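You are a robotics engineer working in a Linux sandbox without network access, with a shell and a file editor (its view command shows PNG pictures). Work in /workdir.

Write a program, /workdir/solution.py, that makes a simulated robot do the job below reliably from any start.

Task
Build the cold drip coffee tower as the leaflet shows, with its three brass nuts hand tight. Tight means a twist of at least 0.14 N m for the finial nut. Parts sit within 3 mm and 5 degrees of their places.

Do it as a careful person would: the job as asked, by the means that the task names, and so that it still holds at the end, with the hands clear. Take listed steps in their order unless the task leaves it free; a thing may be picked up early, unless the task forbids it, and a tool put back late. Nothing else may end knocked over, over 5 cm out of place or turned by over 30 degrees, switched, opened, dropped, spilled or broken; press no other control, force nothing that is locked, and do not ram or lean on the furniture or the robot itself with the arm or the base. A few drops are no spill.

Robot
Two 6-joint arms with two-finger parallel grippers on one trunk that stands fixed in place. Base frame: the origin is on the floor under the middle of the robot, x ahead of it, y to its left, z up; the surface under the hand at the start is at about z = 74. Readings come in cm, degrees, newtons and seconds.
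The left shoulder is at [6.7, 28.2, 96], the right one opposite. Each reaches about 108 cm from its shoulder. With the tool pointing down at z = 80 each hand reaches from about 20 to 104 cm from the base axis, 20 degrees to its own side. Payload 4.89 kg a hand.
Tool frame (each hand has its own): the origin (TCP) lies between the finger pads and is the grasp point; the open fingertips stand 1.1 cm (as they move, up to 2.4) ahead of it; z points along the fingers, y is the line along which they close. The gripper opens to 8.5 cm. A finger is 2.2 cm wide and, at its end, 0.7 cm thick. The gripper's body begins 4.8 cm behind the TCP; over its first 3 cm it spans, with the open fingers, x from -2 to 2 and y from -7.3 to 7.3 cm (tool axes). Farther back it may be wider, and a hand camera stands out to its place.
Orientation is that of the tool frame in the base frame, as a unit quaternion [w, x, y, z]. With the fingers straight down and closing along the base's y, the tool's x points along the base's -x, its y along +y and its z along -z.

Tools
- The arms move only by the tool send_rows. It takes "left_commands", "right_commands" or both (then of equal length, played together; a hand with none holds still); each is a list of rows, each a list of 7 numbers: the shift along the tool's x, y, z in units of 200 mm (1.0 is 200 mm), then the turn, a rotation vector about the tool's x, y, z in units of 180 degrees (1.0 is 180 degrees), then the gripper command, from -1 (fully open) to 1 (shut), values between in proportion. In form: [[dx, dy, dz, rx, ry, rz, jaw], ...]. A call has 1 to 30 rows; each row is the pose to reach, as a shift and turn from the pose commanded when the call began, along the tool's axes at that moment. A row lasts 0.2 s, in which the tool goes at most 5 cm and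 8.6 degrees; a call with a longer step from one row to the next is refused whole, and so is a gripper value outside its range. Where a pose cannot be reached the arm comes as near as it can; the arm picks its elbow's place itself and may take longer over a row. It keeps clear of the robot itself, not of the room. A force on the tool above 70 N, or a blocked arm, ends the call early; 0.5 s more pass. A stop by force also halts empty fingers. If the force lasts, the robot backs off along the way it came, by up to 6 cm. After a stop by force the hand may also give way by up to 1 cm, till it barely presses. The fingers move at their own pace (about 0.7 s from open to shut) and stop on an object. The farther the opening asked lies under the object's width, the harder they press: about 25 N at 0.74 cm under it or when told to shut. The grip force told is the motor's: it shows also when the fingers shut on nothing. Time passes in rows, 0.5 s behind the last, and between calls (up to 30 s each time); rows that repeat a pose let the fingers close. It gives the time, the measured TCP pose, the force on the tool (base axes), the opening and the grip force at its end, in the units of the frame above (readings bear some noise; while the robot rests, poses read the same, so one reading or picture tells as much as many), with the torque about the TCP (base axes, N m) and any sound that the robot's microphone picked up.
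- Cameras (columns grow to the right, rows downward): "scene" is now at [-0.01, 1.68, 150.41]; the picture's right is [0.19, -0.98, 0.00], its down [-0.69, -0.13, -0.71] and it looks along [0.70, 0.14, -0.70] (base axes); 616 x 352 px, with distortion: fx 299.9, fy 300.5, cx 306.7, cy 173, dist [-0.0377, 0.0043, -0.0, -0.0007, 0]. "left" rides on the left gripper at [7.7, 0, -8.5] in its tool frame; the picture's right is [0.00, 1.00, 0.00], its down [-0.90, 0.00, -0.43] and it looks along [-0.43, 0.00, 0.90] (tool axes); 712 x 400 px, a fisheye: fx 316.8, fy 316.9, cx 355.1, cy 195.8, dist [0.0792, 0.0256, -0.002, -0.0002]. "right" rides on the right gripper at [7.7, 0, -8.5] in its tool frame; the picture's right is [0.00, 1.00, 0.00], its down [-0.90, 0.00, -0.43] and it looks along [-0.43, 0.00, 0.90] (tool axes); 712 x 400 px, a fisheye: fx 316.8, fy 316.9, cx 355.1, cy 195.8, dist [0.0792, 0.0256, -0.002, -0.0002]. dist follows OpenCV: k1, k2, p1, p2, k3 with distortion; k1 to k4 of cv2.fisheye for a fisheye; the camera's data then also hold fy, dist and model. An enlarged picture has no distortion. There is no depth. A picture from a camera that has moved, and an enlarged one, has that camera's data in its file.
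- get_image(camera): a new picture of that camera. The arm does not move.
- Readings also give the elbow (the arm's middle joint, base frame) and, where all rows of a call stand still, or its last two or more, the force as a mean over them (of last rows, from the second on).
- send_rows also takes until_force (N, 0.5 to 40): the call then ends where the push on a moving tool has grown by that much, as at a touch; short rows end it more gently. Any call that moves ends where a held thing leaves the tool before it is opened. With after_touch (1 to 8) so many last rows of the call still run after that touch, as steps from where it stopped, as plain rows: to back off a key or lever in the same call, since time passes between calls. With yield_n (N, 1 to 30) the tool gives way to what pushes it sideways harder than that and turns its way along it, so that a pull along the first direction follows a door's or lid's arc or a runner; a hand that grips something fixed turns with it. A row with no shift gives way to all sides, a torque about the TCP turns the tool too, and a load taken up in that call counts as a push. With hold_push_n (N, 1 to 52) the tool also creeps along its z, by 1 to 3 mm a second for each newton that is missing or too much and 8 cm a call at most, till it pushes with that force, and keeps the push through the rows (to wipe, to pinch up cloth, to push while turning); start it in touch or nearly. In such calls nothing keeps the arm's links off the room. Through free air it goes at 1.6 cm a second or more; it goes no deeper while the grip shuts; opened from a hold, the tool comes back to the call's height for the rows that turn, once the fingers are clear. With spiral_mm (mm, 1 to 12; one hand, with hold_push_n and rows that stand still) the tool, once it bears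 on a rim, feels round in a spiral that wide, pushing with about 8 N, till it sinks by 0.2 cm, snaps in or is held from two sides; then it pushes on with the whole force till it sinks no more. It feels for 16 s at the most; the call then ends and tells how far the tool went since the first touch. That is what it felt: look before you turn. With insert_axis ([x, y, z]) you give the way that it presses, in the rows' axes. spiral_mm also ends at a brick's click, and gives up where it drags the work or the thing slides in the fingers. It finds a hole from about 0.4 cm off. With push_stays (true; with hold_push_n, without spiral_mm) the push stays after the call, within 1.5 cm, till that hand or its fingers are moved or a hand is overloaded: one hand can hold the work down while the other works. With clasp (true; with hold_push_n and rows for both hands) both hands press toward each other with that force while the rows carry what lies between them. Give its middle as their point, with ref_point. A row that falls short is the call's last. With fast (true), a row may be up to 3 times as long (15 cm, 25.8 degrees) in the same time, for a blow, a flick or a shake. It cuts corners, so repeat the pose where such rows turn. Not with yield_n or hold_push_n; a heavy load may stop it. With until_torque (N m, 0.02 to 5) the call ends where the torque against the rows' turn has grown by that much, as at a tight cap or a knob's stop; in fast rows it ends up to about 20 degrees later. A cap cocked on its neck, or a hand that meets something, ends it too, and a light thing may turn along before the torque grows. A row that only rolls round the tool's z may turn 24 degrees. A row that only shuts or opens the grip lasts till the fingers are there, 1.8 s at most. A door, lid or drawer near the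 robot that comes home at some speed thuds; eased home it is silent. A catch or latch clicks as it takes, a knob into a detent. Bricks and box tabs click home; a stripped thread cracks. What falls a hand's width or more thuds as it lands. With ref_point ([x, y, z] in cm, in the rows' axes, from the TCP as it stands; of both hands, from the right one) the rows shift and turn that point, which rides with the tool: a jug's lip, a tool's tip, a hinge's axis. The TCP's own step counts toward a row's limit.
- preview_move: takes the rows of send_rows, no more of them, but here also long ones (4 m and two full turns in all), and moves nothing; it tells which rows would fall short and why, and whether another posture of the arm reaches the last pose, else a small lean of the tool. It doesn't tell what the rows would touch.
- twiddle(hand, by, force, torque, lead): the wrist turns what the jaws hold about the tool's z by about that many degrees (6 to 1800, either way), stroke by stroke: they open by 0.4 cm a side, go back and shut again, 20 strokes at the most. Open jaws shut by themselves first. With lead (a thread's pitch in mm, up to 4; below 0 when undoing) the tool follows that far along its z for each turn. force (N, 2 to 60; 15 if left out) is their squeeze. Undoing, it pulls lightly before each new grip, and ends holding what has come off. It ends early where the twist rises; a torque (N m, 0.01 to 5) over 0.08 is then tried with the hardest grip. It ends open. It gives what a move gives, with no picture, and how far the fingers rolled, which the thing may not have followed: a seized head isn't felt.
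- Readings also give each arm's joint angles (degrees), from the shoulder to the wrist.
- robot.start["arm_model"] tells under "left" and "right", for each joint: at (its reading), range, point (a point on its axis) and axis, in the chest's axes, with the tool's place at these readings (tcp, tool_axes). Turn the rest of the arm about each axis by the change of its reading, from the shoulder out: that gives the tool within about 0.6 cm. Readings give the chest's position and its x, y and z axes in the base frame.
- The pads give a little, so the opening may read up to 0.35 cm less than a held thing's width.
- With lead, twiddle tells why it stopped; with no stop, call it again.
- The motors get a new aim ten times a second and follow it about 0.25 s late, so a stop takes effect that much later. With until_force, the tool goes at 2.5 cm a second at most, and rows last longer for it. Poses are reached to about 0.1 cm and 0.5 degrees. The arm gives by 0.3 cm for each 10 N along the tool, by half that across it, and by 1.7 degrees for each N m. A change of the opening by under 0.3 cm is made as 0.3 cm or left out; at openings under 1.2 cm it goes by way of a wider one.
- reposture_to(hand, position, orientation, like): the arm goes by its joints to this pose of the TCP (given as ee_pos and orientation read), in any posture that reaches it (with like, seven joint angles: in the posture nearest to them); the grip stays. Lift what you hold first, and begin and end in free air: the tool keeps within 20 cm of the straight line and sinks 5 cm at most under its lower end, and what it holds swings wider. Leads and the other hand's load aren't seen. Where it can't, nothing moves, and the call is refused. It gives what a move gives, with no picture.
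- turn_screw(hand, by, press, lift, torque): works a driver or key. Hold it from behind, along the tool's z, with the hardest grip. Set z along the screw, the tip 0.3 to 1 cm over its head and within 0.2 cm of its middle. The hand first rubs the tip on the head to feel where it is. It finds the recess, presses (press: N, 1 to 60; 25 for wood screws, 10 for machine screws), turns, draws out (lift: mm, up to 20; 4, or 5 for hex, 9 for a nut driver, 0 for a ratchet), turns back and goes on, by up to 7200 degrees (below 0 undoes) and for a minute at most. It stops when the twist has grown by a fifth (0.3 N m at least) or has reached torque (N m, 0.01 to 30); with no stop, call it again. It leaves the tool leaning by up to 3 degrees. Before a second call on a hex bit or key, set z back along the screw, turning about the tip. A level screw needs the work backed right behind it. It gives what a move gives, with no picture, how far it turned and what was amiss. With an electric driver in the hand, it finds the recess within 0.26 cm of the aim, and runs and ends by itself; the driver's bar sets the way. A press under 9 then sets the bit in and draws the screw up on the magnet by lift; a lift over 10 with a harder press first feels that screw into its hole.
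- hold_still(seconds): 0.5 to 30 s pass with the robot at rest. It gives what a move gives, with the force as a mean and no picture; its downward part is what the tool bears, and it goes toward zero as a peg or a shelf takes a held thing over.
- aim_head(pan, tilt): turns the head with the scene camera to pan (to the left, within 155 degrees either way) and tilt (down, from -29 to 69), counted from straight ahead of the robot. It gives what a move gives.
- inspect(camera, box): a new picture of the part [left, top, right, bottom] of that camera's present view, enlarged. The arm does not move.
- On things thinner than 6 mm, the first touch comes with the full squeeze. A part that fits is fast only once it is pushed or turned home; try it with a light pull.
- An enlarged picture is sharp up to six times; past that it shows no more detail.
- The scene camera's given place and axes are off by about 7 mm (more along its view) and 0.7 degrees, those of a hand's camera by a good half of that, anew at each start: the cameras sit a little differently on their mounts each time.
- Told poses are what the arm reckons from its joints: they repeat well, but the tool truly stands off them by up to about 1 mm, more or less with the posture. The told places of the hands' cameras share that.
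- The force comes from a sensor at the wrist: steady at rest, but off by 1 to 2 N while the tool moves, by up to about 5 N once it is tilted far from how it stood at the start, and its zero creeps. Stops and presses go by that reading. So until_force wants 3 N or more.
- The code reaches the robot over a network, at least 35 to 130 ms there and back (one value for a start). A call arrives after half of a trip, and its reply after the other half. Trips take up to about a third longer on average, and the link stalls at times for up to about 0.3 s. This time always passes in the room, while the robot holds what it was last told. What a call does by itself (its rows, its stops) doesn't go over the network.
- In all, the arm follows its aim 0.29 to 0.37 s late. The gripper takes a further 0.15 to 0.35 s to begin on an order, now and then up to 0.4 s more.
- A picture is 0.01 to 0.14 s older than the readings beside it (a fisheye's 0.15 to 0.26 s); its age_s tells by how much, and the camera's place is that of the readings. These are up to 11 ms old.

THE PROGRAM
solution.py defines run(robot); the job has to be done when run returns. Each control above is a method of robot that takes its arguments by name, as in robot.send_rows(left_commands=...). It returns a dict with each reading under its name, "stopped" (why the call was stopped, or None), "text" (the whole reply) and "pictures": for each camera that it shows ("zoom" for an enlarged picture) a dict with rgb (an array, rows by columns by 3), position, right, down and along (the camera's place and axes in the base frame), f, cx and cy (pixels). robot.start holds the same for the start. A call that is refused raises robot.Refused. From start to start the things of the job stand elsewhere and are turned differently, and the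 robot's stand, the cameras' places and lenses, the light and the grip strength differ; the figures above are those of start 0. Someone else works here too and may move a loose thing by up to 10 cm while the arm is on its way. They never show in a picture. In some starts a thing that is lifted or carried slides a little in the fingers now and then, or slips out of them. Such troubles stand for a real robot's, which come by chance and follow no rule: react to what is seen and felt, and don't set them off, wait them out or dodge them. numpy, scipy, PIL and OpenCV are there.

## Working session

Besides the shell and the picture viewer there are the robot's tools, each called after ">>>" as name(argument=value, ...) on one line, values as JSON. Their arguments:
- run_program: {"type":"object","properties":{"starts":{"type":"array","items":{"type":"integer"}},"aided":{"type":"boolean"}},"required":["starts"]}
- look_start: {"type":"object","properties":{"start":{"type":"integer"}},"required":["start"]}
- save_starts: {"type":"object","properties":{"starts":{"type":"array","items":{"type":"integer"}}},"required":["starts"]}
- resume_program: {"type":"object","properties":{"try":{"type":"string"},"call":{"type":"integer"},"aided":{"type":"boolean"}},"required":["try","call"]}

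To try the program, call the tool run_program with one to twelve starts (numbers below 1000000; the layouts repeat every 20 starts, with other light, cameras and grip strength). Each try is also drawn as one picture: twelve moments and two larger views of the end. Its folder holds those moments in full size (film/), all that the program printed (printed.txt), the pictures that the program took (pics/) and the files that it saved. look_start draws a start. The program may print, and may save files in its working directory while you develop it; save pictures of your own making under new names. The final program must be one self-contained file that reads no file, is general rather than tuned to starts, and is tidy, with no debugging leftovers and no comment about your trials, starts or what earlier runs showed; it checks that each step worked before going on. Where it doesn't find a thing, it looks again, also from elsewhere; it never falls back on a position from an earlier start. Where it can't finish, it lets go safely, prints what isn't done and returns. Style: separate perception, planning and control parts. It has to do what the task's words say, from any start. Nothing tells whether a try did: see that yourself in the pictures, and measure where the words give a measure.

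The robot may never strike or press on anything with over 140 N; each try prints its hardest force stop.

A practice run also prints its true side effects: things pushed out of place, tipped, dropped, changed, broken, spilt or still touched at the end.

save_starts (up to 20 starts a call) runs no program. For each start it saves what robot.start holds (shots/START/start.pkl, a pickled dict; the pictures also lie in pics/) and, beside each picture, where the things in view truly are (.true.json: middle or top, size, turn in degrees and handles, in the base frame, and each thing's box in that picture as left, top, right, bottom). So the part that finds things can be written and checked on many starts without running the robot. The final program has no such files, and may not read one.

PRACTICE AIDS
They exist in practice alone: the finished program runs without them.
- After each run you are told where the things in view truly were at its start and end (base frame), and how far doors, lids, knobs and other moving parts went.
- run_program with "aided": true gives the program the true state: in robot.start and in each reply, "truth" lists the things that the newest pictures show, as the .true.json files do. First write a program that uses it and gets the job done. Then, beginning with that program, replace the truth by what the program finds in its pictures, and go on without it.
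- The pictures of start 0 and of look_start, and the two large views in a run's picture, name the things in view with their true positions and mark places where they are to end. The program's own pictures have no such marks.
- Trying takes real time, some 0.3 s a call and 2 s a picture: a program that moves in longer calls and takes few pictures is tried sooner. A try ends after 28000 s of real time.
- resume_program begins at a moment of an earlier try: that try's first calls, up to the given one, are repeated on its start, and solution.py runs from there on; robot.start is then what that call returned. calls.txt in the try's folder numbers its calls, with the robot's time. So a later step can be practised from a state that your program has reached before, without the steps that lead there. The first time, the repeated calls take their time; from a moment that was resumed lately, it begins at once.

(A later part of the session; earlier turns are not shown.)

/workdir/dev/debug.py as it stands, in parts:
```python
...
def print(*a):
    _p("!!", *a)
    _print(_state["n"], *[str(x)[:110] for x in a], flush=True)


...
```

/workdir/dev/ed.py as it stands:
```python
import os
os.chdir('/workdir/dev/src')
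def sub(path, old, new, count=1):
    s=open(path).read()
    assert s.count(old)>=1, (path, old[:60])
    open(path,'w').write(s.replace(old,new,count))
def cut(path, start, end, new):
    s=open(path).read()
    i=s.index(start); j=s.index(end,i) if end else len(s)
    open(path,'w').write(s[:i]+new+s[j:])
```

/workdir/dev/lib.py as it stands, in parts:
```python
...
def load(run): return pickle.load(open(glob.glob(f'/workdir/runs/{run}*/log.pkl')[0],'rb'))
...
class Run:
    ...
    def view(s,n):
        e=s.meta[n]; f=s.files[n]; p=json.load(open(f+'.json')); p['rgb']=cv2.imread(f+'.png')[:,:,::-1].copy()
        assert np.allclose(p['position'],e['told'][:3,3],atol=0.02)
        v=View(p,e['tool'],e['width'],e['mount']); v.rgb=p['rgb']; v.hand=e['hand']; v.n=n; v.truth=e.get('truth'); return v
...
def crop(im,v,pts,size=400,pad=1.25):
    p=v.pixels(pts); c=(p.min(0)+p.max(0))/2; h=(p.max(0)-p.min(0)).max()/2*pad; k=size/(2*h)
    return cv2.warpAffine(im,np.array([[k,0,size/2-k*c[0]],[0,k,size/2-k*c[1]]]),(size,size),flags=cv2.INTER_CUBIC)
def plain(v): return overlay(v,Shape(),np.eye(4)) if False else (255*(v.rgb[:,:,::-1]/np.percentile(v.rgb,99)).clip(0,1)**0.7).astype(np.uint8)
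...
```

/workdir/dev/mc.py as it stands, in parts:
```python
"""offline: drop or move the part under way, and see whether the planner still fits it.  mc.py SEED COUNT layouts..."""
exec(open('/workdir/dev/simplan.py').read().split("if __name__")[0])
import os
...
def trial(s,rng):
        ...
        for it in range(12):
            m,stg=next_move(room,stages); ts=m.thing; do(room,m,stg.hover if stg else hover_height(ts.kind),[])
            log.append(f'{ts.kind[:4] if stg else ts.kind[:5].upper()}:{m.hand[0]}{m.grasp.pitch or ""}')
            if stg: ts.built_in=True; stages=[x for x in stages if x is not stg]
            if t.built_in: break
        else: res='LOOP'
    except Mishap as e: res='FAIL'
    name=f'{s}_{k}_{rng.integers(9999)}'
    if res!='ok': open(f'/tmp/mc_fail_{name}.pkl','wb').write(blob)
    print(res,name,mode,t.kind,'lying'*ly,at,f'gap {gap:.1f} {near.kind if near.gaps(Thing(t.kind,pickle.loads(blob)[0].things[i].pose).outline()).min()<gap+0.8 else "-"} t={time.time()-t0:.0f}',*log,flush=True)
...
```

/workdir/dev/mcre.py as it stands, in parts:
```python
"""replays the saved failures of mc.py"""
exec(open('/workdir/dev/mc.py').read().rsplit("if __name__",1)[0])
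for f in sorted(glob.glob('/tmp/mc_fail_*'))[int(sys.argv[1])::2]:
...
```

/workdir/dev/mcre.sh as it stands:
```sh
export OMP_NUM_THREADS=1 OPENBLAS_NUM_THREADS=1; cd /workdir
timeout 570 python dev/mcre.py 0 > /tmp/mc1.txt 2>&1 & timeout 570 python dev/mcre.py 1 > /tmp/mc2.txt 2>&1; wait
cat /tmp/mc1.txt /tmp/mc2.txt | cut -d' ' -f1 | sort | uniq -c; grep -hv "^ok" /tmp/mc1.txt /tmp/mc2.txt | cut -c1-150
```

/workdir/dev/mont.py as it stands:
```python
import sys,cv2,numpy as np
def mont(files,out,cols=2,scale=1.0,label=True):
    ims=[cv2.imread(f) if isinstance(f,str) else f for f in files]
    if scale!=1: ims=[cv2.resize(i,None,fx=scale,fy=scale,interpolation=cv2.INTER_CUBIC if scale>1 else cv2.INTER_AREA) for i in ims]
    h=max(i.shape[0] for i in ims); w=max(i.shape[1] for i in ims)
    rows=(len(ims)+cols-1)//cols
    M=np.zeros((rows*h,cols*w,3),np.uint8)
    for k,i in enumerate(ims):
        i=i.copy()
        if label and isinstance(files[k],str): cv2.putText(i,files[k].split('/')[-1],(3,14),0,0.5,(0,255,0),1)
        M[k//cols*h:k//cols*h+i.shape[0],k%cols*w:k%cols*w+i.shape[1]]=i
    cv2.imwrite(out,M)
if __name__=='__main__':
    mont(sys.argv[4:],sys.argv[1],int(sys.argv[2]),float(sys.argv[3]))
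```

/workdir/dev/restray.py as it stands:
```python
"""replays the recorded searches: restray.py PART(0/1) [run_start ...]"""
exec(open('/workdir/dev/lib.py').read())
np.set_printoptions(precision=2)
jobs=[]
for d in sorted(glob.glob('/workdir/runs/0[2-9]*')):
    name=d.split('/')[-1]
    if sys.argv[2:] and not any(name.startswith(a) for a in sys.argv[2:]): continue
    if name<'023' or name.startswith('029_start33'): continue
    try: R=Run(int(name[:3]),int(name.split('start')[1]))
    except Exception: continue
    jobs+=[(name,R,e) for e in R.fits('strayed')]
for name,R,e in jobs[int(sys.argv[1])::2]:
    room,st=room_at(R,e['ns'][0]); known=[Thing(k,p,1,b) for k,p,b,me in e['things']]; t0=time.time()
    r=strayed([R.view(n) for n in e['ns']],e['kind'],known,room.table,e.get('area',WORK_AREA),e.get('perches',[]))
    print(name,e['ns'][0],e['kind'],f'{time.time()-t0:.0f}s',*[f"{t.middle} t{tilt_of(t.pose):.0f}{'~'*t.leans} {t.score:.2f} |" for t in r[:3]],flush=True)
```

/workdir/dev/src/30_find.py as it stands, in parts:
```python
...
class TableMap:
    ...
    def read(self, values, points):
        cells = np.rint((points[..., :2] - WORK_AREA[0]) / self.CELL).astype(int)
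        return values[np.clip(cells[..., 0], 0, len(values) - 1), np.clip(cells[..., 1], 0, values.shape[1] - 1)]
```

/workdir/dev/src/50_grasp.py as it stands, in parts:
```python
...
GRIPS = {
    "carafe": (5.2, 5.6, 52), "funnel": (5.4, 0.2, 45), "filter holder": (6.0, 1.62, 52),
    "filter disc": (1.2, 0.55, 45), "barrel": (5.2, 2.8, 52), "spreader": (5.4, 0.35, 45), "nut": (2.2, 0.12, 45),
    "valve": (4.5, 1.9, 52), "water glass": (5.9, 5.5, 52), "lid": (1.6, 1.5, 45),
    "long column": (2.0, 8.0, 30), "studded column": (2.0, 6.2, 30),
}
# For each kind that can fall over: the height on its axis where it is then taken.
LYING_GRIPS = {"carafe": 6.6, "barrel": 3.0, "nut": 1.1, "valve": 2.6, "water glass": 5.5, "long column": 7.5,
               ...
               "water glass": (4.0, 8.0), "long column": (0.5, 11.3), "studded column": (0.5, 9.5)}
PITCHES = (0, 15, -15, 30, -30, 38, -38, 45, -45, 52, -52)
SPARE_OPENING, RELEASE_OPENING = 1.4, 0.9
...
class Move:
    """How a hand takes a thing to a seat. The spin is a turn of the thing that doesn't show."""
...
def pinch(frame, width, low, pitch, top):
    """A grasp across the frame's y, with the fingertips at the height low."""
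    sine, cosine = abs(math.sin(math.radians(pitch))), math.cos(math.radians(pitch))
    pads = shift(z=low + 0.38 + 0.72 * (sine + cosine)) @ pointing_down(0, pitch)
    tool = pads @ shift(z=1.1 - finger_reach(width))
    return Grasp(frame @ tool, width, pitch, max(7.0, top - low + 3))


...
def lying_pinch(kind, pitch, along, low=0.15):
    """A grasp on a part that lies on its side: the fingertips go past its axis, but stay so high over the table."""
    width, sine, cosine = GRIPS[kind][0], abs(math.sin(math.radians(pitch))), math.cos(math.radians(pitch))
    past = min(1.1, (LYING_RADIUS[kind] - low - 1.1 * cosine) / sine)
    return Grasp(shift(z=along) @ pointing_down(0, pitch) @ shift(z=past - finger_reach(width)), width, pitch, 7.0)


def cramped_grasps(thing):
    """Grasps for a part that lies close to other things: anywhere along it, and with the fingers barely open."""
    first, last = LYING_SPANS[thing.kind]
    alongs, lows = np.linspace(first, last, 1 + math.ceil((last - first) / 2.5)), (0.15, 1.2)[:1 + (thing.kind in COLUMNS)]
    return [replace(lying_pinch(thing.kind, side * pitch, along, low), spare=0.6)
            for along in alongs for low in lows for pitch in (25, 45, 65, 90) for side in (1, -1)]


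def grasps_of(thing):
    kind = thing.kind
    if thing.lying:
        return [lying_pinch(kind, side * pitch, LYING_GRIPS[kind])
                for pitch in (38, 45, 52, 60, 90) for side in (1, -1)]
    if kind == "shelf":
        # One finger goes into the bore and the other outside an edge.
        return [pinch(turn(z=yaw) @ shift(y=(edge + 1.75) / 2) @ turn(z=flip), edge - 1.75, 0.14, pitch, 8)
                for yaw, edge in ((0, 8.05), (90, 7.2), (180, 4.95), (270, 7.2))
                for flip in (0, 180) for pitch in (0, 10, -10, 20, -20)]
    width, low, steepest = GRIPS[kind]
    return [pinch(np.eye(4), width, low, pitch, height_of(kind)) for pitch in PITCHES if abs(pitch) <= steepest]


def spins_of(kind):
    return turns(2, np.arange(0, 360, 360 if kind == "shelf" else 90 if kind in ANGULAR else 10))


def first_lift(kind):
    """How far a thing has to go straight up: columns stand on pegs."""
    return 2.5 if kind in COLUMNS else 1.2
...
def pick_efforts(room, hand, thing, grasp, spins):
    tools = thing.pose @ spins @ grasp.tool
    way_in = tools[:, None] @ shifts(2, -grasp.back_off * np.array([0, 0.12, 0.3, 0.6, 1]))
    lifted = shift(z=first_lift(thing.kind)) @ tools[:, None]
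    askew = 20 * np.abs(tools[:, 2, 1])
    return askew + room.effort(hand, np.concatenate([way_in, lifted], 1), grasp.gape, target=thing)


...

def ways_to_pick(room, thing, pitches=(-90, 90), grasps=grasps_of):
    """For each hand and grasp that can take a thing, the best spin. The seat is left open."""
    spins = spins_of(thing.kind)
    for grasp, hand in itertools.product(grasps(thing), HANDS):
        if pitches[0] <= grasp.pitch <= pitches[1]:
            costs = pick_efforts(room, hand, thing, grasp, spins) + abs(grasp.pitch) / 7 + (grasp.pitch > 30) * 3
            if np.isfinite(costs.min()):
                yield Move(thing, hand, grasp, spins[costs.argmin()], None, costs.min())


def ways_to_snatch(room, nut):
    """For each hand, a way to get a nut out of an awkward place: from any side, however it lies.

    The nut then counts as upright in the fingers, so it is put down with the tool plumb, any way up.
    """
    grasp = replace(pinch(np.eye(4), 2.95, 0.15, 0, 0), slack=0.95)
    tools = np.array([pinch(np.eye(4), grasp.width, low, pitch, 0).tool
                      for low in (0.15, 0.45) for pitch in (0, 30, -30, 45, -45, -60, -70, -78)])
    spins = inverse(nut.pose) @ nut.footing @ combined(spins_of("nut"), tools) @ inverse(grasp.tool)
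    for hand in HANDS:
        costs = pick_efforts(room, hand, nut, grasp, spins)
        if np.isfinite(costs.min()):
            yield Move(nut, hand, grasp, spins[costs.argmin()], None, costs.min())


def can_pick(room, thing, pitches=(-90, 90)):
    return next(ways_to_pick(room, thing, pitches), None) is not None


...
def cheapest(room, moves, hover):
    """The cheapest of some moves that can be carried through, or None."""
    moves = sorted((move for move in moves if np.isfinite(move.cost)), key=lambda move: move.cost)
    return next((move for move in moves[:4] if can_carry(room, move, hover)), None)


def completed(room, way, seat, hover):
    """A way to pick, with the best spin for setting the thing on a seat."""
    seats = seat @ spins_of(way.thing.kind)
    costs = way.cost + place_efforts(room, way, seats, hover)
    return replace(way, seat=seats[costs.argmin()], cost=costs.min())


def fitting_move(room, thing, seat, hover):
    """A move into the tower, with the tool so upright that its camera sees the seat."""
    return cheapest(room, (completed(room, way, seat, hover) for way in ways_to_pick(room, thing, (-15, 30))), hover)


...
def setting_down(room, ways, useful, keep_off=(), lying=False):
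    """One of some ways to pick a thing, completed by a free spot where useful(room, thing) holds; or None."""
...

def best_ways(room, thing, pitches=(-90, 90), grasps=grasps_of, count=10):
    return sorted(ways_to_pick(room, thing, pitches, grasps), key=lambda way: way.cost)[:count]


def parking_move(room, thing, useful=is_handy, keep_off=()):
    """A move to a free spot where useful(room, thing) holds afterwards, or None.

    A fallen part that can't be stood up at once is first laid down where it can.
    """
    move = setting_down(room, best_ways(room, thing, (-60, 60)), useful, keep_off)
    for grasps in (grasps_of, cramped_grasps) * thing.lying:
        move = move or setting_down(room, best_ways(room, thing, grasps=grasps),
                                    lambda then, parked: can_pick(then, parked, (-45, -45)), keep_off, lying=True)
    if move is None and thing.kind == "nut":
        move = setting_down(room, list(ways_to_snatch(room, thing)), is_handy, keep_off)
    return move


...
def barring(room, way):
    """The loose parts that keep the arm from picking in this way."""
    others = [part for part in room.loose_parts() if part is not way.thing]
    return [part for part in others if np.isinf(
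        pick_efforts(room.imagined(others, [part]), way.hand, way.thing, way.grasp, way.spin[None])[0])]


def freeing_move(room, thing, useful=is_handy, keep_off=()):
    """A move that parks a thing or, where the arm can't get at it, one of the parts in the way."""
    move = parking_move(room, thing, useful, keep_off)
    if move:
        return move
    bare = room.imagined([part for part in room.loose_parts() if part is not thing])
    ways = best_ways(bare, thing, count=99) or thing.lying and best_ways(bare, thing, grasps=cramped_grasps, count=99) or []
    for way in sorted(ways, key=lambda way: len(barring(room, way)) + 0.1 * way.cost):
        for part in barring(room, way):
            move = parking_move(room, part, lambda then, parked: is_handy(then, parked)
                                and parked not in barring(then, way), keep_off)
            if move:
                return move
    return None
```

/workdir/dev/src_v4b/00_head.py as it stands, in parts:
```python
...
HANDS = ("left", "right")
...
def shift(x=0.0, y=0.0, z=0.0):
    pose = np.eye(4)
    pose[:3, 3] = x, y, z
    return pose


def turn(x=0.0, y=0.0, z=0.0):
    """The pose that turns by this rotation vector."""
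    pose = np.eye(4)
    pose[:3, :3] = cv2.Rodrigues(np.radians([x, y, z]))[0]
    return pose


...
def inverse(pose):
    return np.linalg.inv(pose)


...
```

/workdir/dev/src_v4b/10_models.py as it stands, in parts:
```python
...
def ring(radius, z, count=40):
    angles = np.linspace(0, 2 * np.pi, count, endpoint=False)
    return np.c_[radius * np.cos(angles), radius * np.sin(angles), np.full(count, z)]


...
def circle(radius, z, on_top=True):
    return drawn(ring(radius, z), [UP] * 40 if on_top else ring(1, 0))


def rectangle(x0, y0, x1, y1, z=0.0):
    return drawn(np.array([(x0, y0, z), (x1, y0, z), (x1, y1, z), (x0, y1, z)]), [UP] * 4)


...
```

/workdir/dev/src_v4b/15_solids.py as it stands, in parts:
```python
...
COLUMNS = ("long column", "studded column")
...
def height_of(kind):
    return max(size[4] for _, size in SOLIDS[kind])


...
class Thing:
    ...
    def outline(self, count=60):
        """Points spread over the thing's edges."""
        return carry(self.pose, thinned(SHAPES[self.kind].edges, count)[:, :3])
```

```bash
cd /workdir; sed -i "s|room,st=room_at(R,e\['ns'\]\[0\]);|room,st=room_at(R,e['ns'][0]) if R.fits('state') else room_at(Run(29,37),122);|" dev/restray.py
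export OMP_NUM_THREADS=1 OPENBLAS_NUM_THREADS=1; timeout 570 python dev/restray.py 0 033 > /tmp/r1.txt 2>&1 & timeout 570 python dev/restray.py 1 033 > /tmp/r2.txt 2>&1; wait; sort /tmp/r1.txt /tmp/r2.txt | cut -c1-190
cat > /tmp/a.py <<'EOF'
exec(open('/workdir/dev/lib.py').read())
R=Run(33,37); ims=[]
for n in (150,154,158,232,236,240):
    v=R.view(n); ims.append(crop(plain(v),v,np.array([74,-25,75])+ring(16,0),420))
cv2.imwrite('/tmp/o.png',np.vstack([np.hstack(ims[:3]),np.hstack(ims[3:])]))
EOF
python /tmp/a.py
```

```text
033_start37 150 long column 18s [ 73.71 -25.94  75.  ] t90 0.47 | [ 73.71 -26.52  75.  ] t90 0.30 | [ 73.73 -25.56  75.  ] t90 0.25 |
033_start37 188 long column 22s [ 73.78 -25.85  75.  ] t90 0.63 | [ 73.78 -28.65  75.  ] t90 0.48 | [ 73.78 -26.27  75.  ] t90 0.44 |
033_start37 209 long column 18s [ 73.71 -22.93  75.  ] t90 0.44 | [ 73.71 -23.89  75.  ] t90 0.34 | [ 73.59 -25.71  75.  ] t90 0.31 |
033_start37 232 long column 17s [ 73.75 -23.03  75.  ] t90 0.35 | [ 73.63 -23.85  75.  ] t90 0.27 | [ 73.63 -23.33  75.  ] t90 0.21 |
033_start37 256 lid 2s [ 94.94 -10.5   75.4 ] t0 0.45 |
033_start37 293 nut 9s [ 71.95 -38.7   75.3 ] t0 0.36 | [ 72.09 -38.    75.08] t90 0.31 | [ 71.79 -38.26  75.08] t90 0.30 |
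033_start37 315 nut 9s [ 72.14 -37.95  75.3 ] t0 0.42 | [ 72.12 -37.77  75.08] t90 0.30 | [ 72.12 -38.25  75.08] t90 0.30 |
```

View /tmp/o.png

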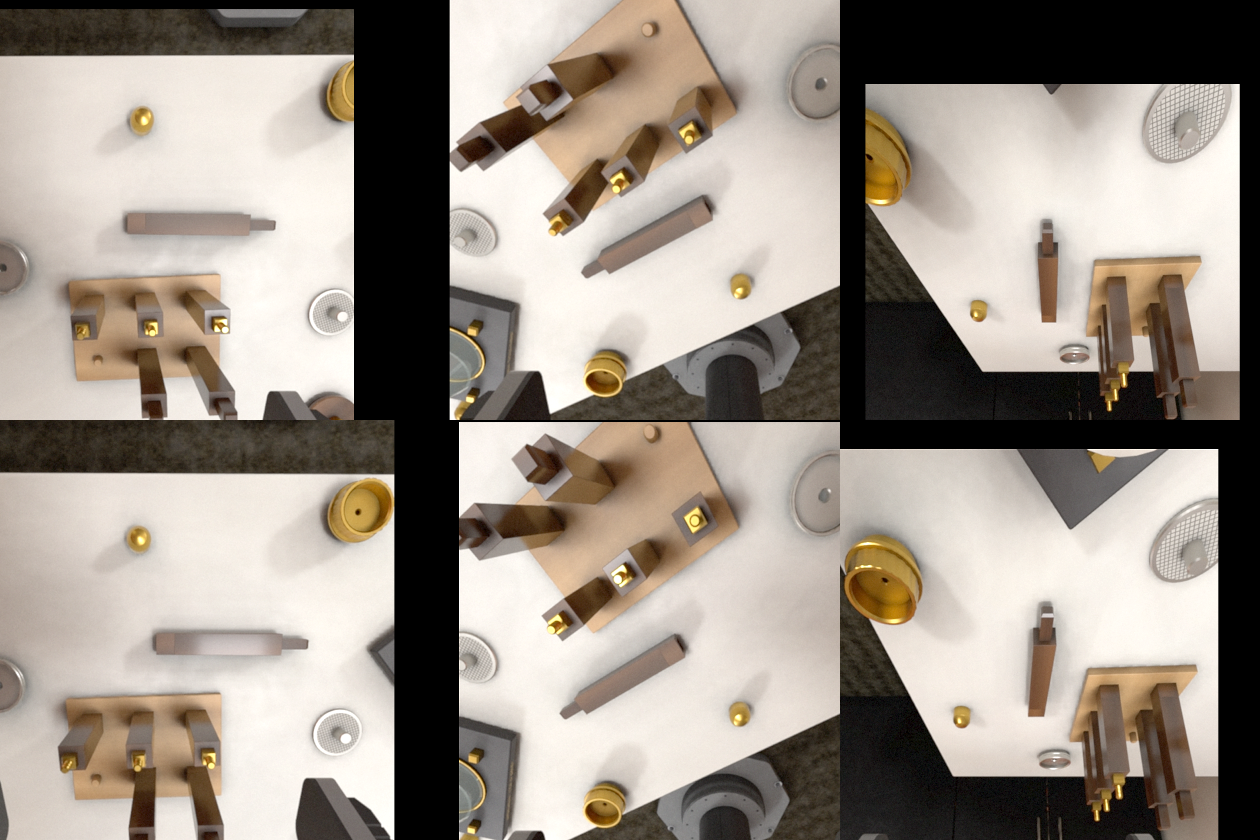

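```bash
cd /workdir; cat > /tmp/e.py <<'EOF'
exec(open('/workdir/dev/ed.py').read())
cut('50_grasp.py','# For each kind that can fall over','PITCHES = (','''# For each kind that can fall over: the height on its axis where it is then taken, and the lowest and highest such.
LYING_GRIPS = {"carafe": (6.6, 6.6, 6.6), "barrel": (3.0, 1.5, 4.3), "nut": (1.1, 0.4, 1.1), "valve": (2.6, 2.6, 2.6),
               "water glass": (5.5, 4.0, 8.0), "long column": (7.5, 0.5, 11.3), "studded column": (6.0, 0.5, 9.5)}
''')
cut('50_grasp.py','def cramped_grasps','def spins_of','''def cramped_grasps(thing):
    """Grasps for a part that lies close to other things: anywhere along it, and with the fingers barely open."""
    if not thing.lying:
        return []
    _, first, last = LYING_GRIPS[thing.kind]
    alongs = np.linspace(first, last, 1 + math.ceil((last - first) / 2.5))
    lows = (0.15, 1.2) if thing.kind in COLUMNS else (0.15,)
    return [replace(lying_pinch(thing.kind, side * pitch, along, low), spare=0.6)
            for along, low, pitch, side in itertools.product(alongs, lows, (25, 45, 65, 90), (1, -1))]


def grasps_of(thing, pitches=(-90, 90)):
    kind = thing.kind
    if thing.lying:
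        grasps = [lying_pinch(kind, side * pitch, LYING_GRIPS[kind][0])
                  for pitch in (38, 45, 52, 60, 90) for side in (1, -1)]
    elif kind == "shelf":
        # One finger goes into the bore and the other outside an edge.
        grasps = [pinch(turn(z=yaw) @ shift(y=(edge + 1.75) / 2) @ turn(z=flip), edge - 1.75, 0.14, pitch, 8)
                  for yaw, edge in ((0, 8.05), (90, 7.2), (180, 4.95), (270, 7.2))
                  for flip in (0, 180) for pitch in (0, 10, -10, 20, -20)]
    else:
        width, low, steepest = GRIPS[kind]
        grasps = [pinch(np.eye(4), width, low, pitch, height_of(kind)) for pitch in PITCHES if abs(pitch) <= steepest]
    return [grasp for grasp in grasps if pitches[0] <= grasp.pitch <= pitches[1]]


''')
cut('50_grasp.py','def ways_to_pick','def ways_to_snatch','''def ways_to_pick(room, thing, grasps):
    """For each hand and grasp that can take a thing, the best spin. The seat is left open."""
    spins = spins_of(thing.kind)
    for grasp, hand in itertools.product(grasps, HANDS):
        costs = pick_efforts(room, hand, thing, grasp, spins)
        if np.isfinite(costs.min()):
            awkward = abs(grasp.pitch) / 7 + 3 * (grasp.pitch > 30) + 10 * (SPARE_OPENING - grasp.spare)
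            yield Move(thing, hand, grasp, spins[costs.argmin()], None, costs.min() + awkward)


''')
sub('50_grasp.py','''    tools = np.array([pinch(np.eye(4), grasp.width, low, pitch, 0).tool
                      for low in (0.15, 0.45) for pitch in (0, 30, -30, 45, -45, -60, -70, -78)])''','''    tools = np.array([pinch(shift(aside), grasp.width, low, pitch, 0).tool for aside in (0, -0.5, 0.5)
                      for low in (0.15, 0.45) for pitch in (0, 30, -30, 45, -45, -60, -70, -78)])
    odds = np.tile(np.repeat([0, 5, 5], len(tools) // 3), len(spins_of("nut")))''')
sub('50_grasp.py','''        costs = pick_efforts(room, hand, nut, grasp, spins)
''','''        costs = pick_efforts(room, hand, nut, grasp, spins) + odds
''')
sub('50_grasp.py','next(ways_to_pick(room, thing, pitches), None)','next(ways_to_pick(room, thing, grasps_of(thing, pitches)), None)')
sub('50_grasp.py','''    return cheapest(room, (completed(room, way, seat, hover) for way in ways_to_pick(room, thing, (-15, 30))), hover)''','''    ways = ways_to_pick(room, thing, grasps_of(thing, (-15, 30)))
    return cheapest(room, (completed(room, way, seat, hover) for way in ways), hover)''')
cut('50_grasp.py','def best_ways','def parking_move','''def best_ways(room, thing, grasps):
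    return sorted(ways_to_pick(room, thing, grasps), key=lambda way: way.cost)[:10]


''')
cut('50_grasp.py','    move = setting_down(room, best_ways(room, thing, (-60, 60))','    if move is None and thing.kind == "nut"','''    move = setting_down(room, best_ways(room, thing, grasps_of(thing, (-60, 60))), useful, keep_off)
    if move is None and thing.lying:
        ways = best_ways(room, thing, grasps_of(thing) + cramped_grasps(thing))
        move = setting_down(room, ways, lambda then, parked: can_pick(then, parked, (-45, -45)), keep_off, lying=True)
''')
cut('50_grasp.py','    ways = best_ways(bare','        for part in barring(room, way):','''    ways = ways_to_pick(bare, thing, grasps_of(thing) + cramped_grasps(thing))
    for way in sorted(ways, key=lambda way: len(barring(room, way)) + 0.1 * way.cost)[:24]:
''')
EOF
python /tmp/e.py; grep -n "ways_to_pick\|best_ways" dev/src/*.py | cut -c1-150; awk 'length>120{print FILENAME": "FNR}' dev/src/*.py; bash dev/mcre.sh
```

```text
dev/src/50_grasp.py:135:def ways_to_pick(room, thing, grasps):
dev/src/50_grasp.py:162:    return next(ways_to_pick(room, thing, grasps_of(thing, pitches)), None) is not None
dev/src/50_grasp.py:193:    ways = ways_to_pick(room, thing, grasps_of(thing, (-15, 30)))
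dev/src/50_grasp.py:253:def best_ways(room, thing, grasps):
dev/src/50_grasp.py:254:    return sorted(ways_to_pick(room, thing, grasps), key=lambda way: way.cost)[:10]
dev/src/50_grasp.py:262:    move = setting_down(room, best_ways(room, thing, grasps_of(thing, (-60, 60))), useful, keep_off)
dev/src/50_grasp.py:264:        ways = best_ways(room, thing, grasps_of(thing) + cramped_grasps(thing))
dev/src/50_grasp.py:293:    ways = ways_to_pick(bare, thing, grasps_of(thing) + cramped_grasps(thing))
     11 FAIL
     34 ok
FAIL 10_11_3183 barrel [111.8 -17.2  76.6] gap 1.9 nut t=0
FAIL 11_18_9060 water glass [94.2  2.9 77. ] gap 7.8 foot t=0
FAIL 11_8_482 barrel [ 98.4 -10.1  76.6] gap 2.7 water glass t=0
FAIL 15_10_1308 studded column [75.5 -1.2 75. ] gap 0.4 foot t=6 stud:r stud:r15
FAIL 16_12_4884 studded column [84.5 12.  75. ] gap 0.6 foot t=2
FAIL 18_12_4680 studded column [87.3 -0.3 75. ] gap 1.4 foot t=1
FAIL 14_16_8283 nut [77.7  6.3 75.1] gap 0.2 foot t=6
FAIL 15_12_4370 studded column [84.7 -0.7 75. ] gap 0.4 nut t=1
FAIL 2_15_8243 nut [73.1 30.2 75.1] gap 0.2 foot t=5 nut:l30
FAIL 4_18_8906 water glass [100.4  18.1  77. ] gap 12.3 foot t=0
FAIL 9_11_845 studded column [84.3  9.7 80.2] gap 0.8 foot t=1 stud:r15
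```

```bash
cd /workdir; cat > /tmp/a.py <<'EOF'
exec(open('/workdir/dev/mc.py').read().rsplit("if __name__",1)[0])
ims=[]
for name in ('14_16_8283','2_15_8243','15_10_1308','16_12_4884','18_12_4680','15_12_4370','9_11_845','11_18_9060'):
    room,idx,i=pickle.load(open(f'/tmp/mc_fail_{name}.pkl','rb')); t=room.things[i]
    print(name,t.kind,len(list(ways_to_pick(room,t,grasps_of(t)+cramped_grasps(t)))),[(w.hand,round(w.cost,1)) for w in ways_to_snatch(room,t)] if t.kind=='nut' else '')
    im=np.full((320,320,3),255,np.uint8); c=t.middle
    f=lambda p:(int(160-(p[1]-c[1])*7),int(160-(p[0]-c[0])*7))
    for p in room.table.points[room.table.clutter]: cv2.circle(im,f(p),1,(0,160,255),-1)
    for o in room.things:
        for p in o.outline(500): cv2.circle(im,f(p),1,(0,0,255) if o is t else (120,120,120),-1)
    cv2.putText(im,f'{name} {c[:2].round()}',(3,14),0,0.45,(0,0,0)); cv2.rectangle(im,(0,0),(319,319),(0,0,0)); ims.append(im)
cv2.imwrite('/tmp/o.png',np.vstack([np.hstack(ims[:4]),np.hstack(ims[4:])]))
EOF
python /tmp/a.py
```

```text
14_16_8283 nut 0 []
2_15_8243 nut 0 []
15_10_1308 studded column 0 
16_12_4884 studded column 0 
18_12_4680 studded column 0 
15_12_4370 studded column 0 
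9_11_845 studded column 0 
11_18_9060 water glass 0 
```

View /tmp/o.png

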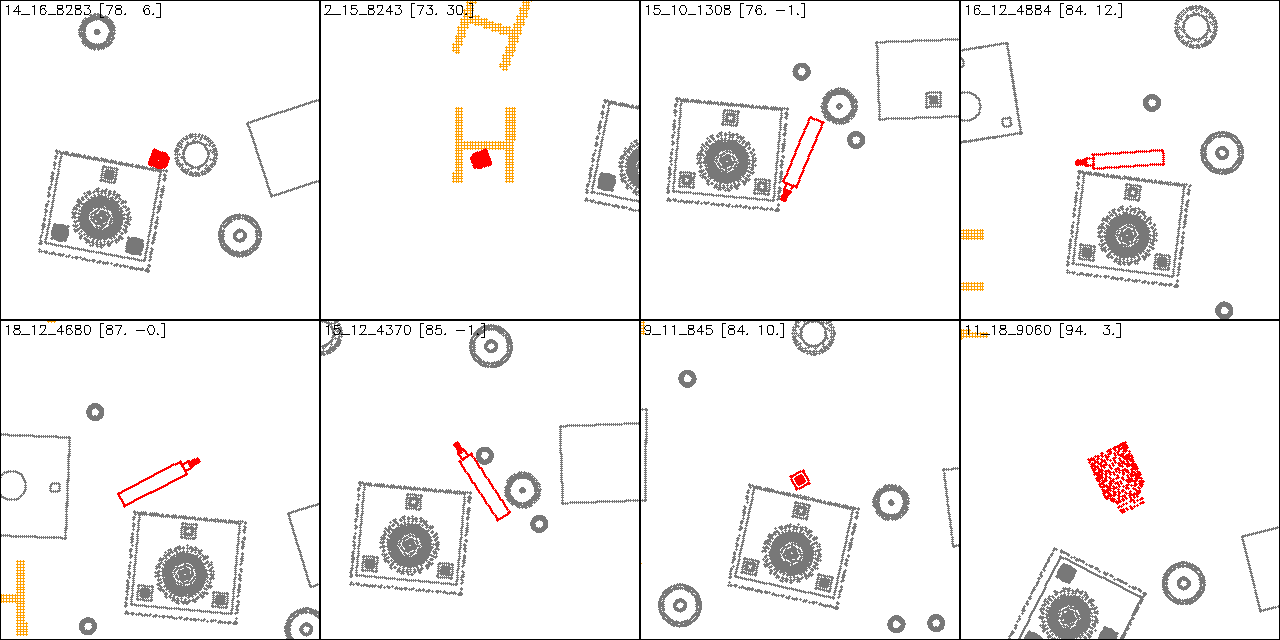

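```bash
cd /workdir; cat > /tmp/e.py <<'EOF'
exec(open('/workdir/dev/ed.py').read())
cut('50_grasp.py','    tools = np.array([pinch(shift(aside)','    spins = inverse(nut.pose)','''    tools = np.array([pinch(np.eye(4), grasp.width, low, pitch, 0).tool
                      for low in (0.15, 0.45) for pitch in (0, 30, -30, 45, -45, -60, -70, -78)])
''')
sub('50_grasp.py','grasp, spins) + odds','grasp, spins)')
EOF
python /tmp/e.py; bash dev/simall.sh 2>&1 | cut -c1-60,200-400 | grep -c .; cat dev/simall.sh; bash dev/build.sh
```

```text
20
export OMP_NUM_THREADS=1 OPENBLAS_NUM_THREADS=1; cd /workdir; (python dev/simplan.py 0 1 2 3 4 5 6 7 8 9 > /tmp/p0.txt 2>&1 & python dev/simplan.py 10 11 12 13 14 15 16 17 18 19 > /tmp/p1.txt 2>&1; wait); cat /tmp/p0.txt /tmp/p1.txt
2529 solution.py
```

```bash
cd /workdir; grep -h -E '!!!|NOROUTE|Error' /tmp/p0.txt /tmp/p1.txt | cut -c1-400; cp -r dev/src dev/src_v5; rm -f /tmp/mc_fail_* /tmp/mc_states_*; export OMP_NUM_THREADS=1 OPENBLAS_NUM_THREADS=1; nohup python dev/mc.py 7 25 0 1 2 3 4 5 6 7 8 9 10 11 12 13 14 15 16 17 18 19 > /tmp/mc3.txt 2>&1 &
```

```text
(no output)
```

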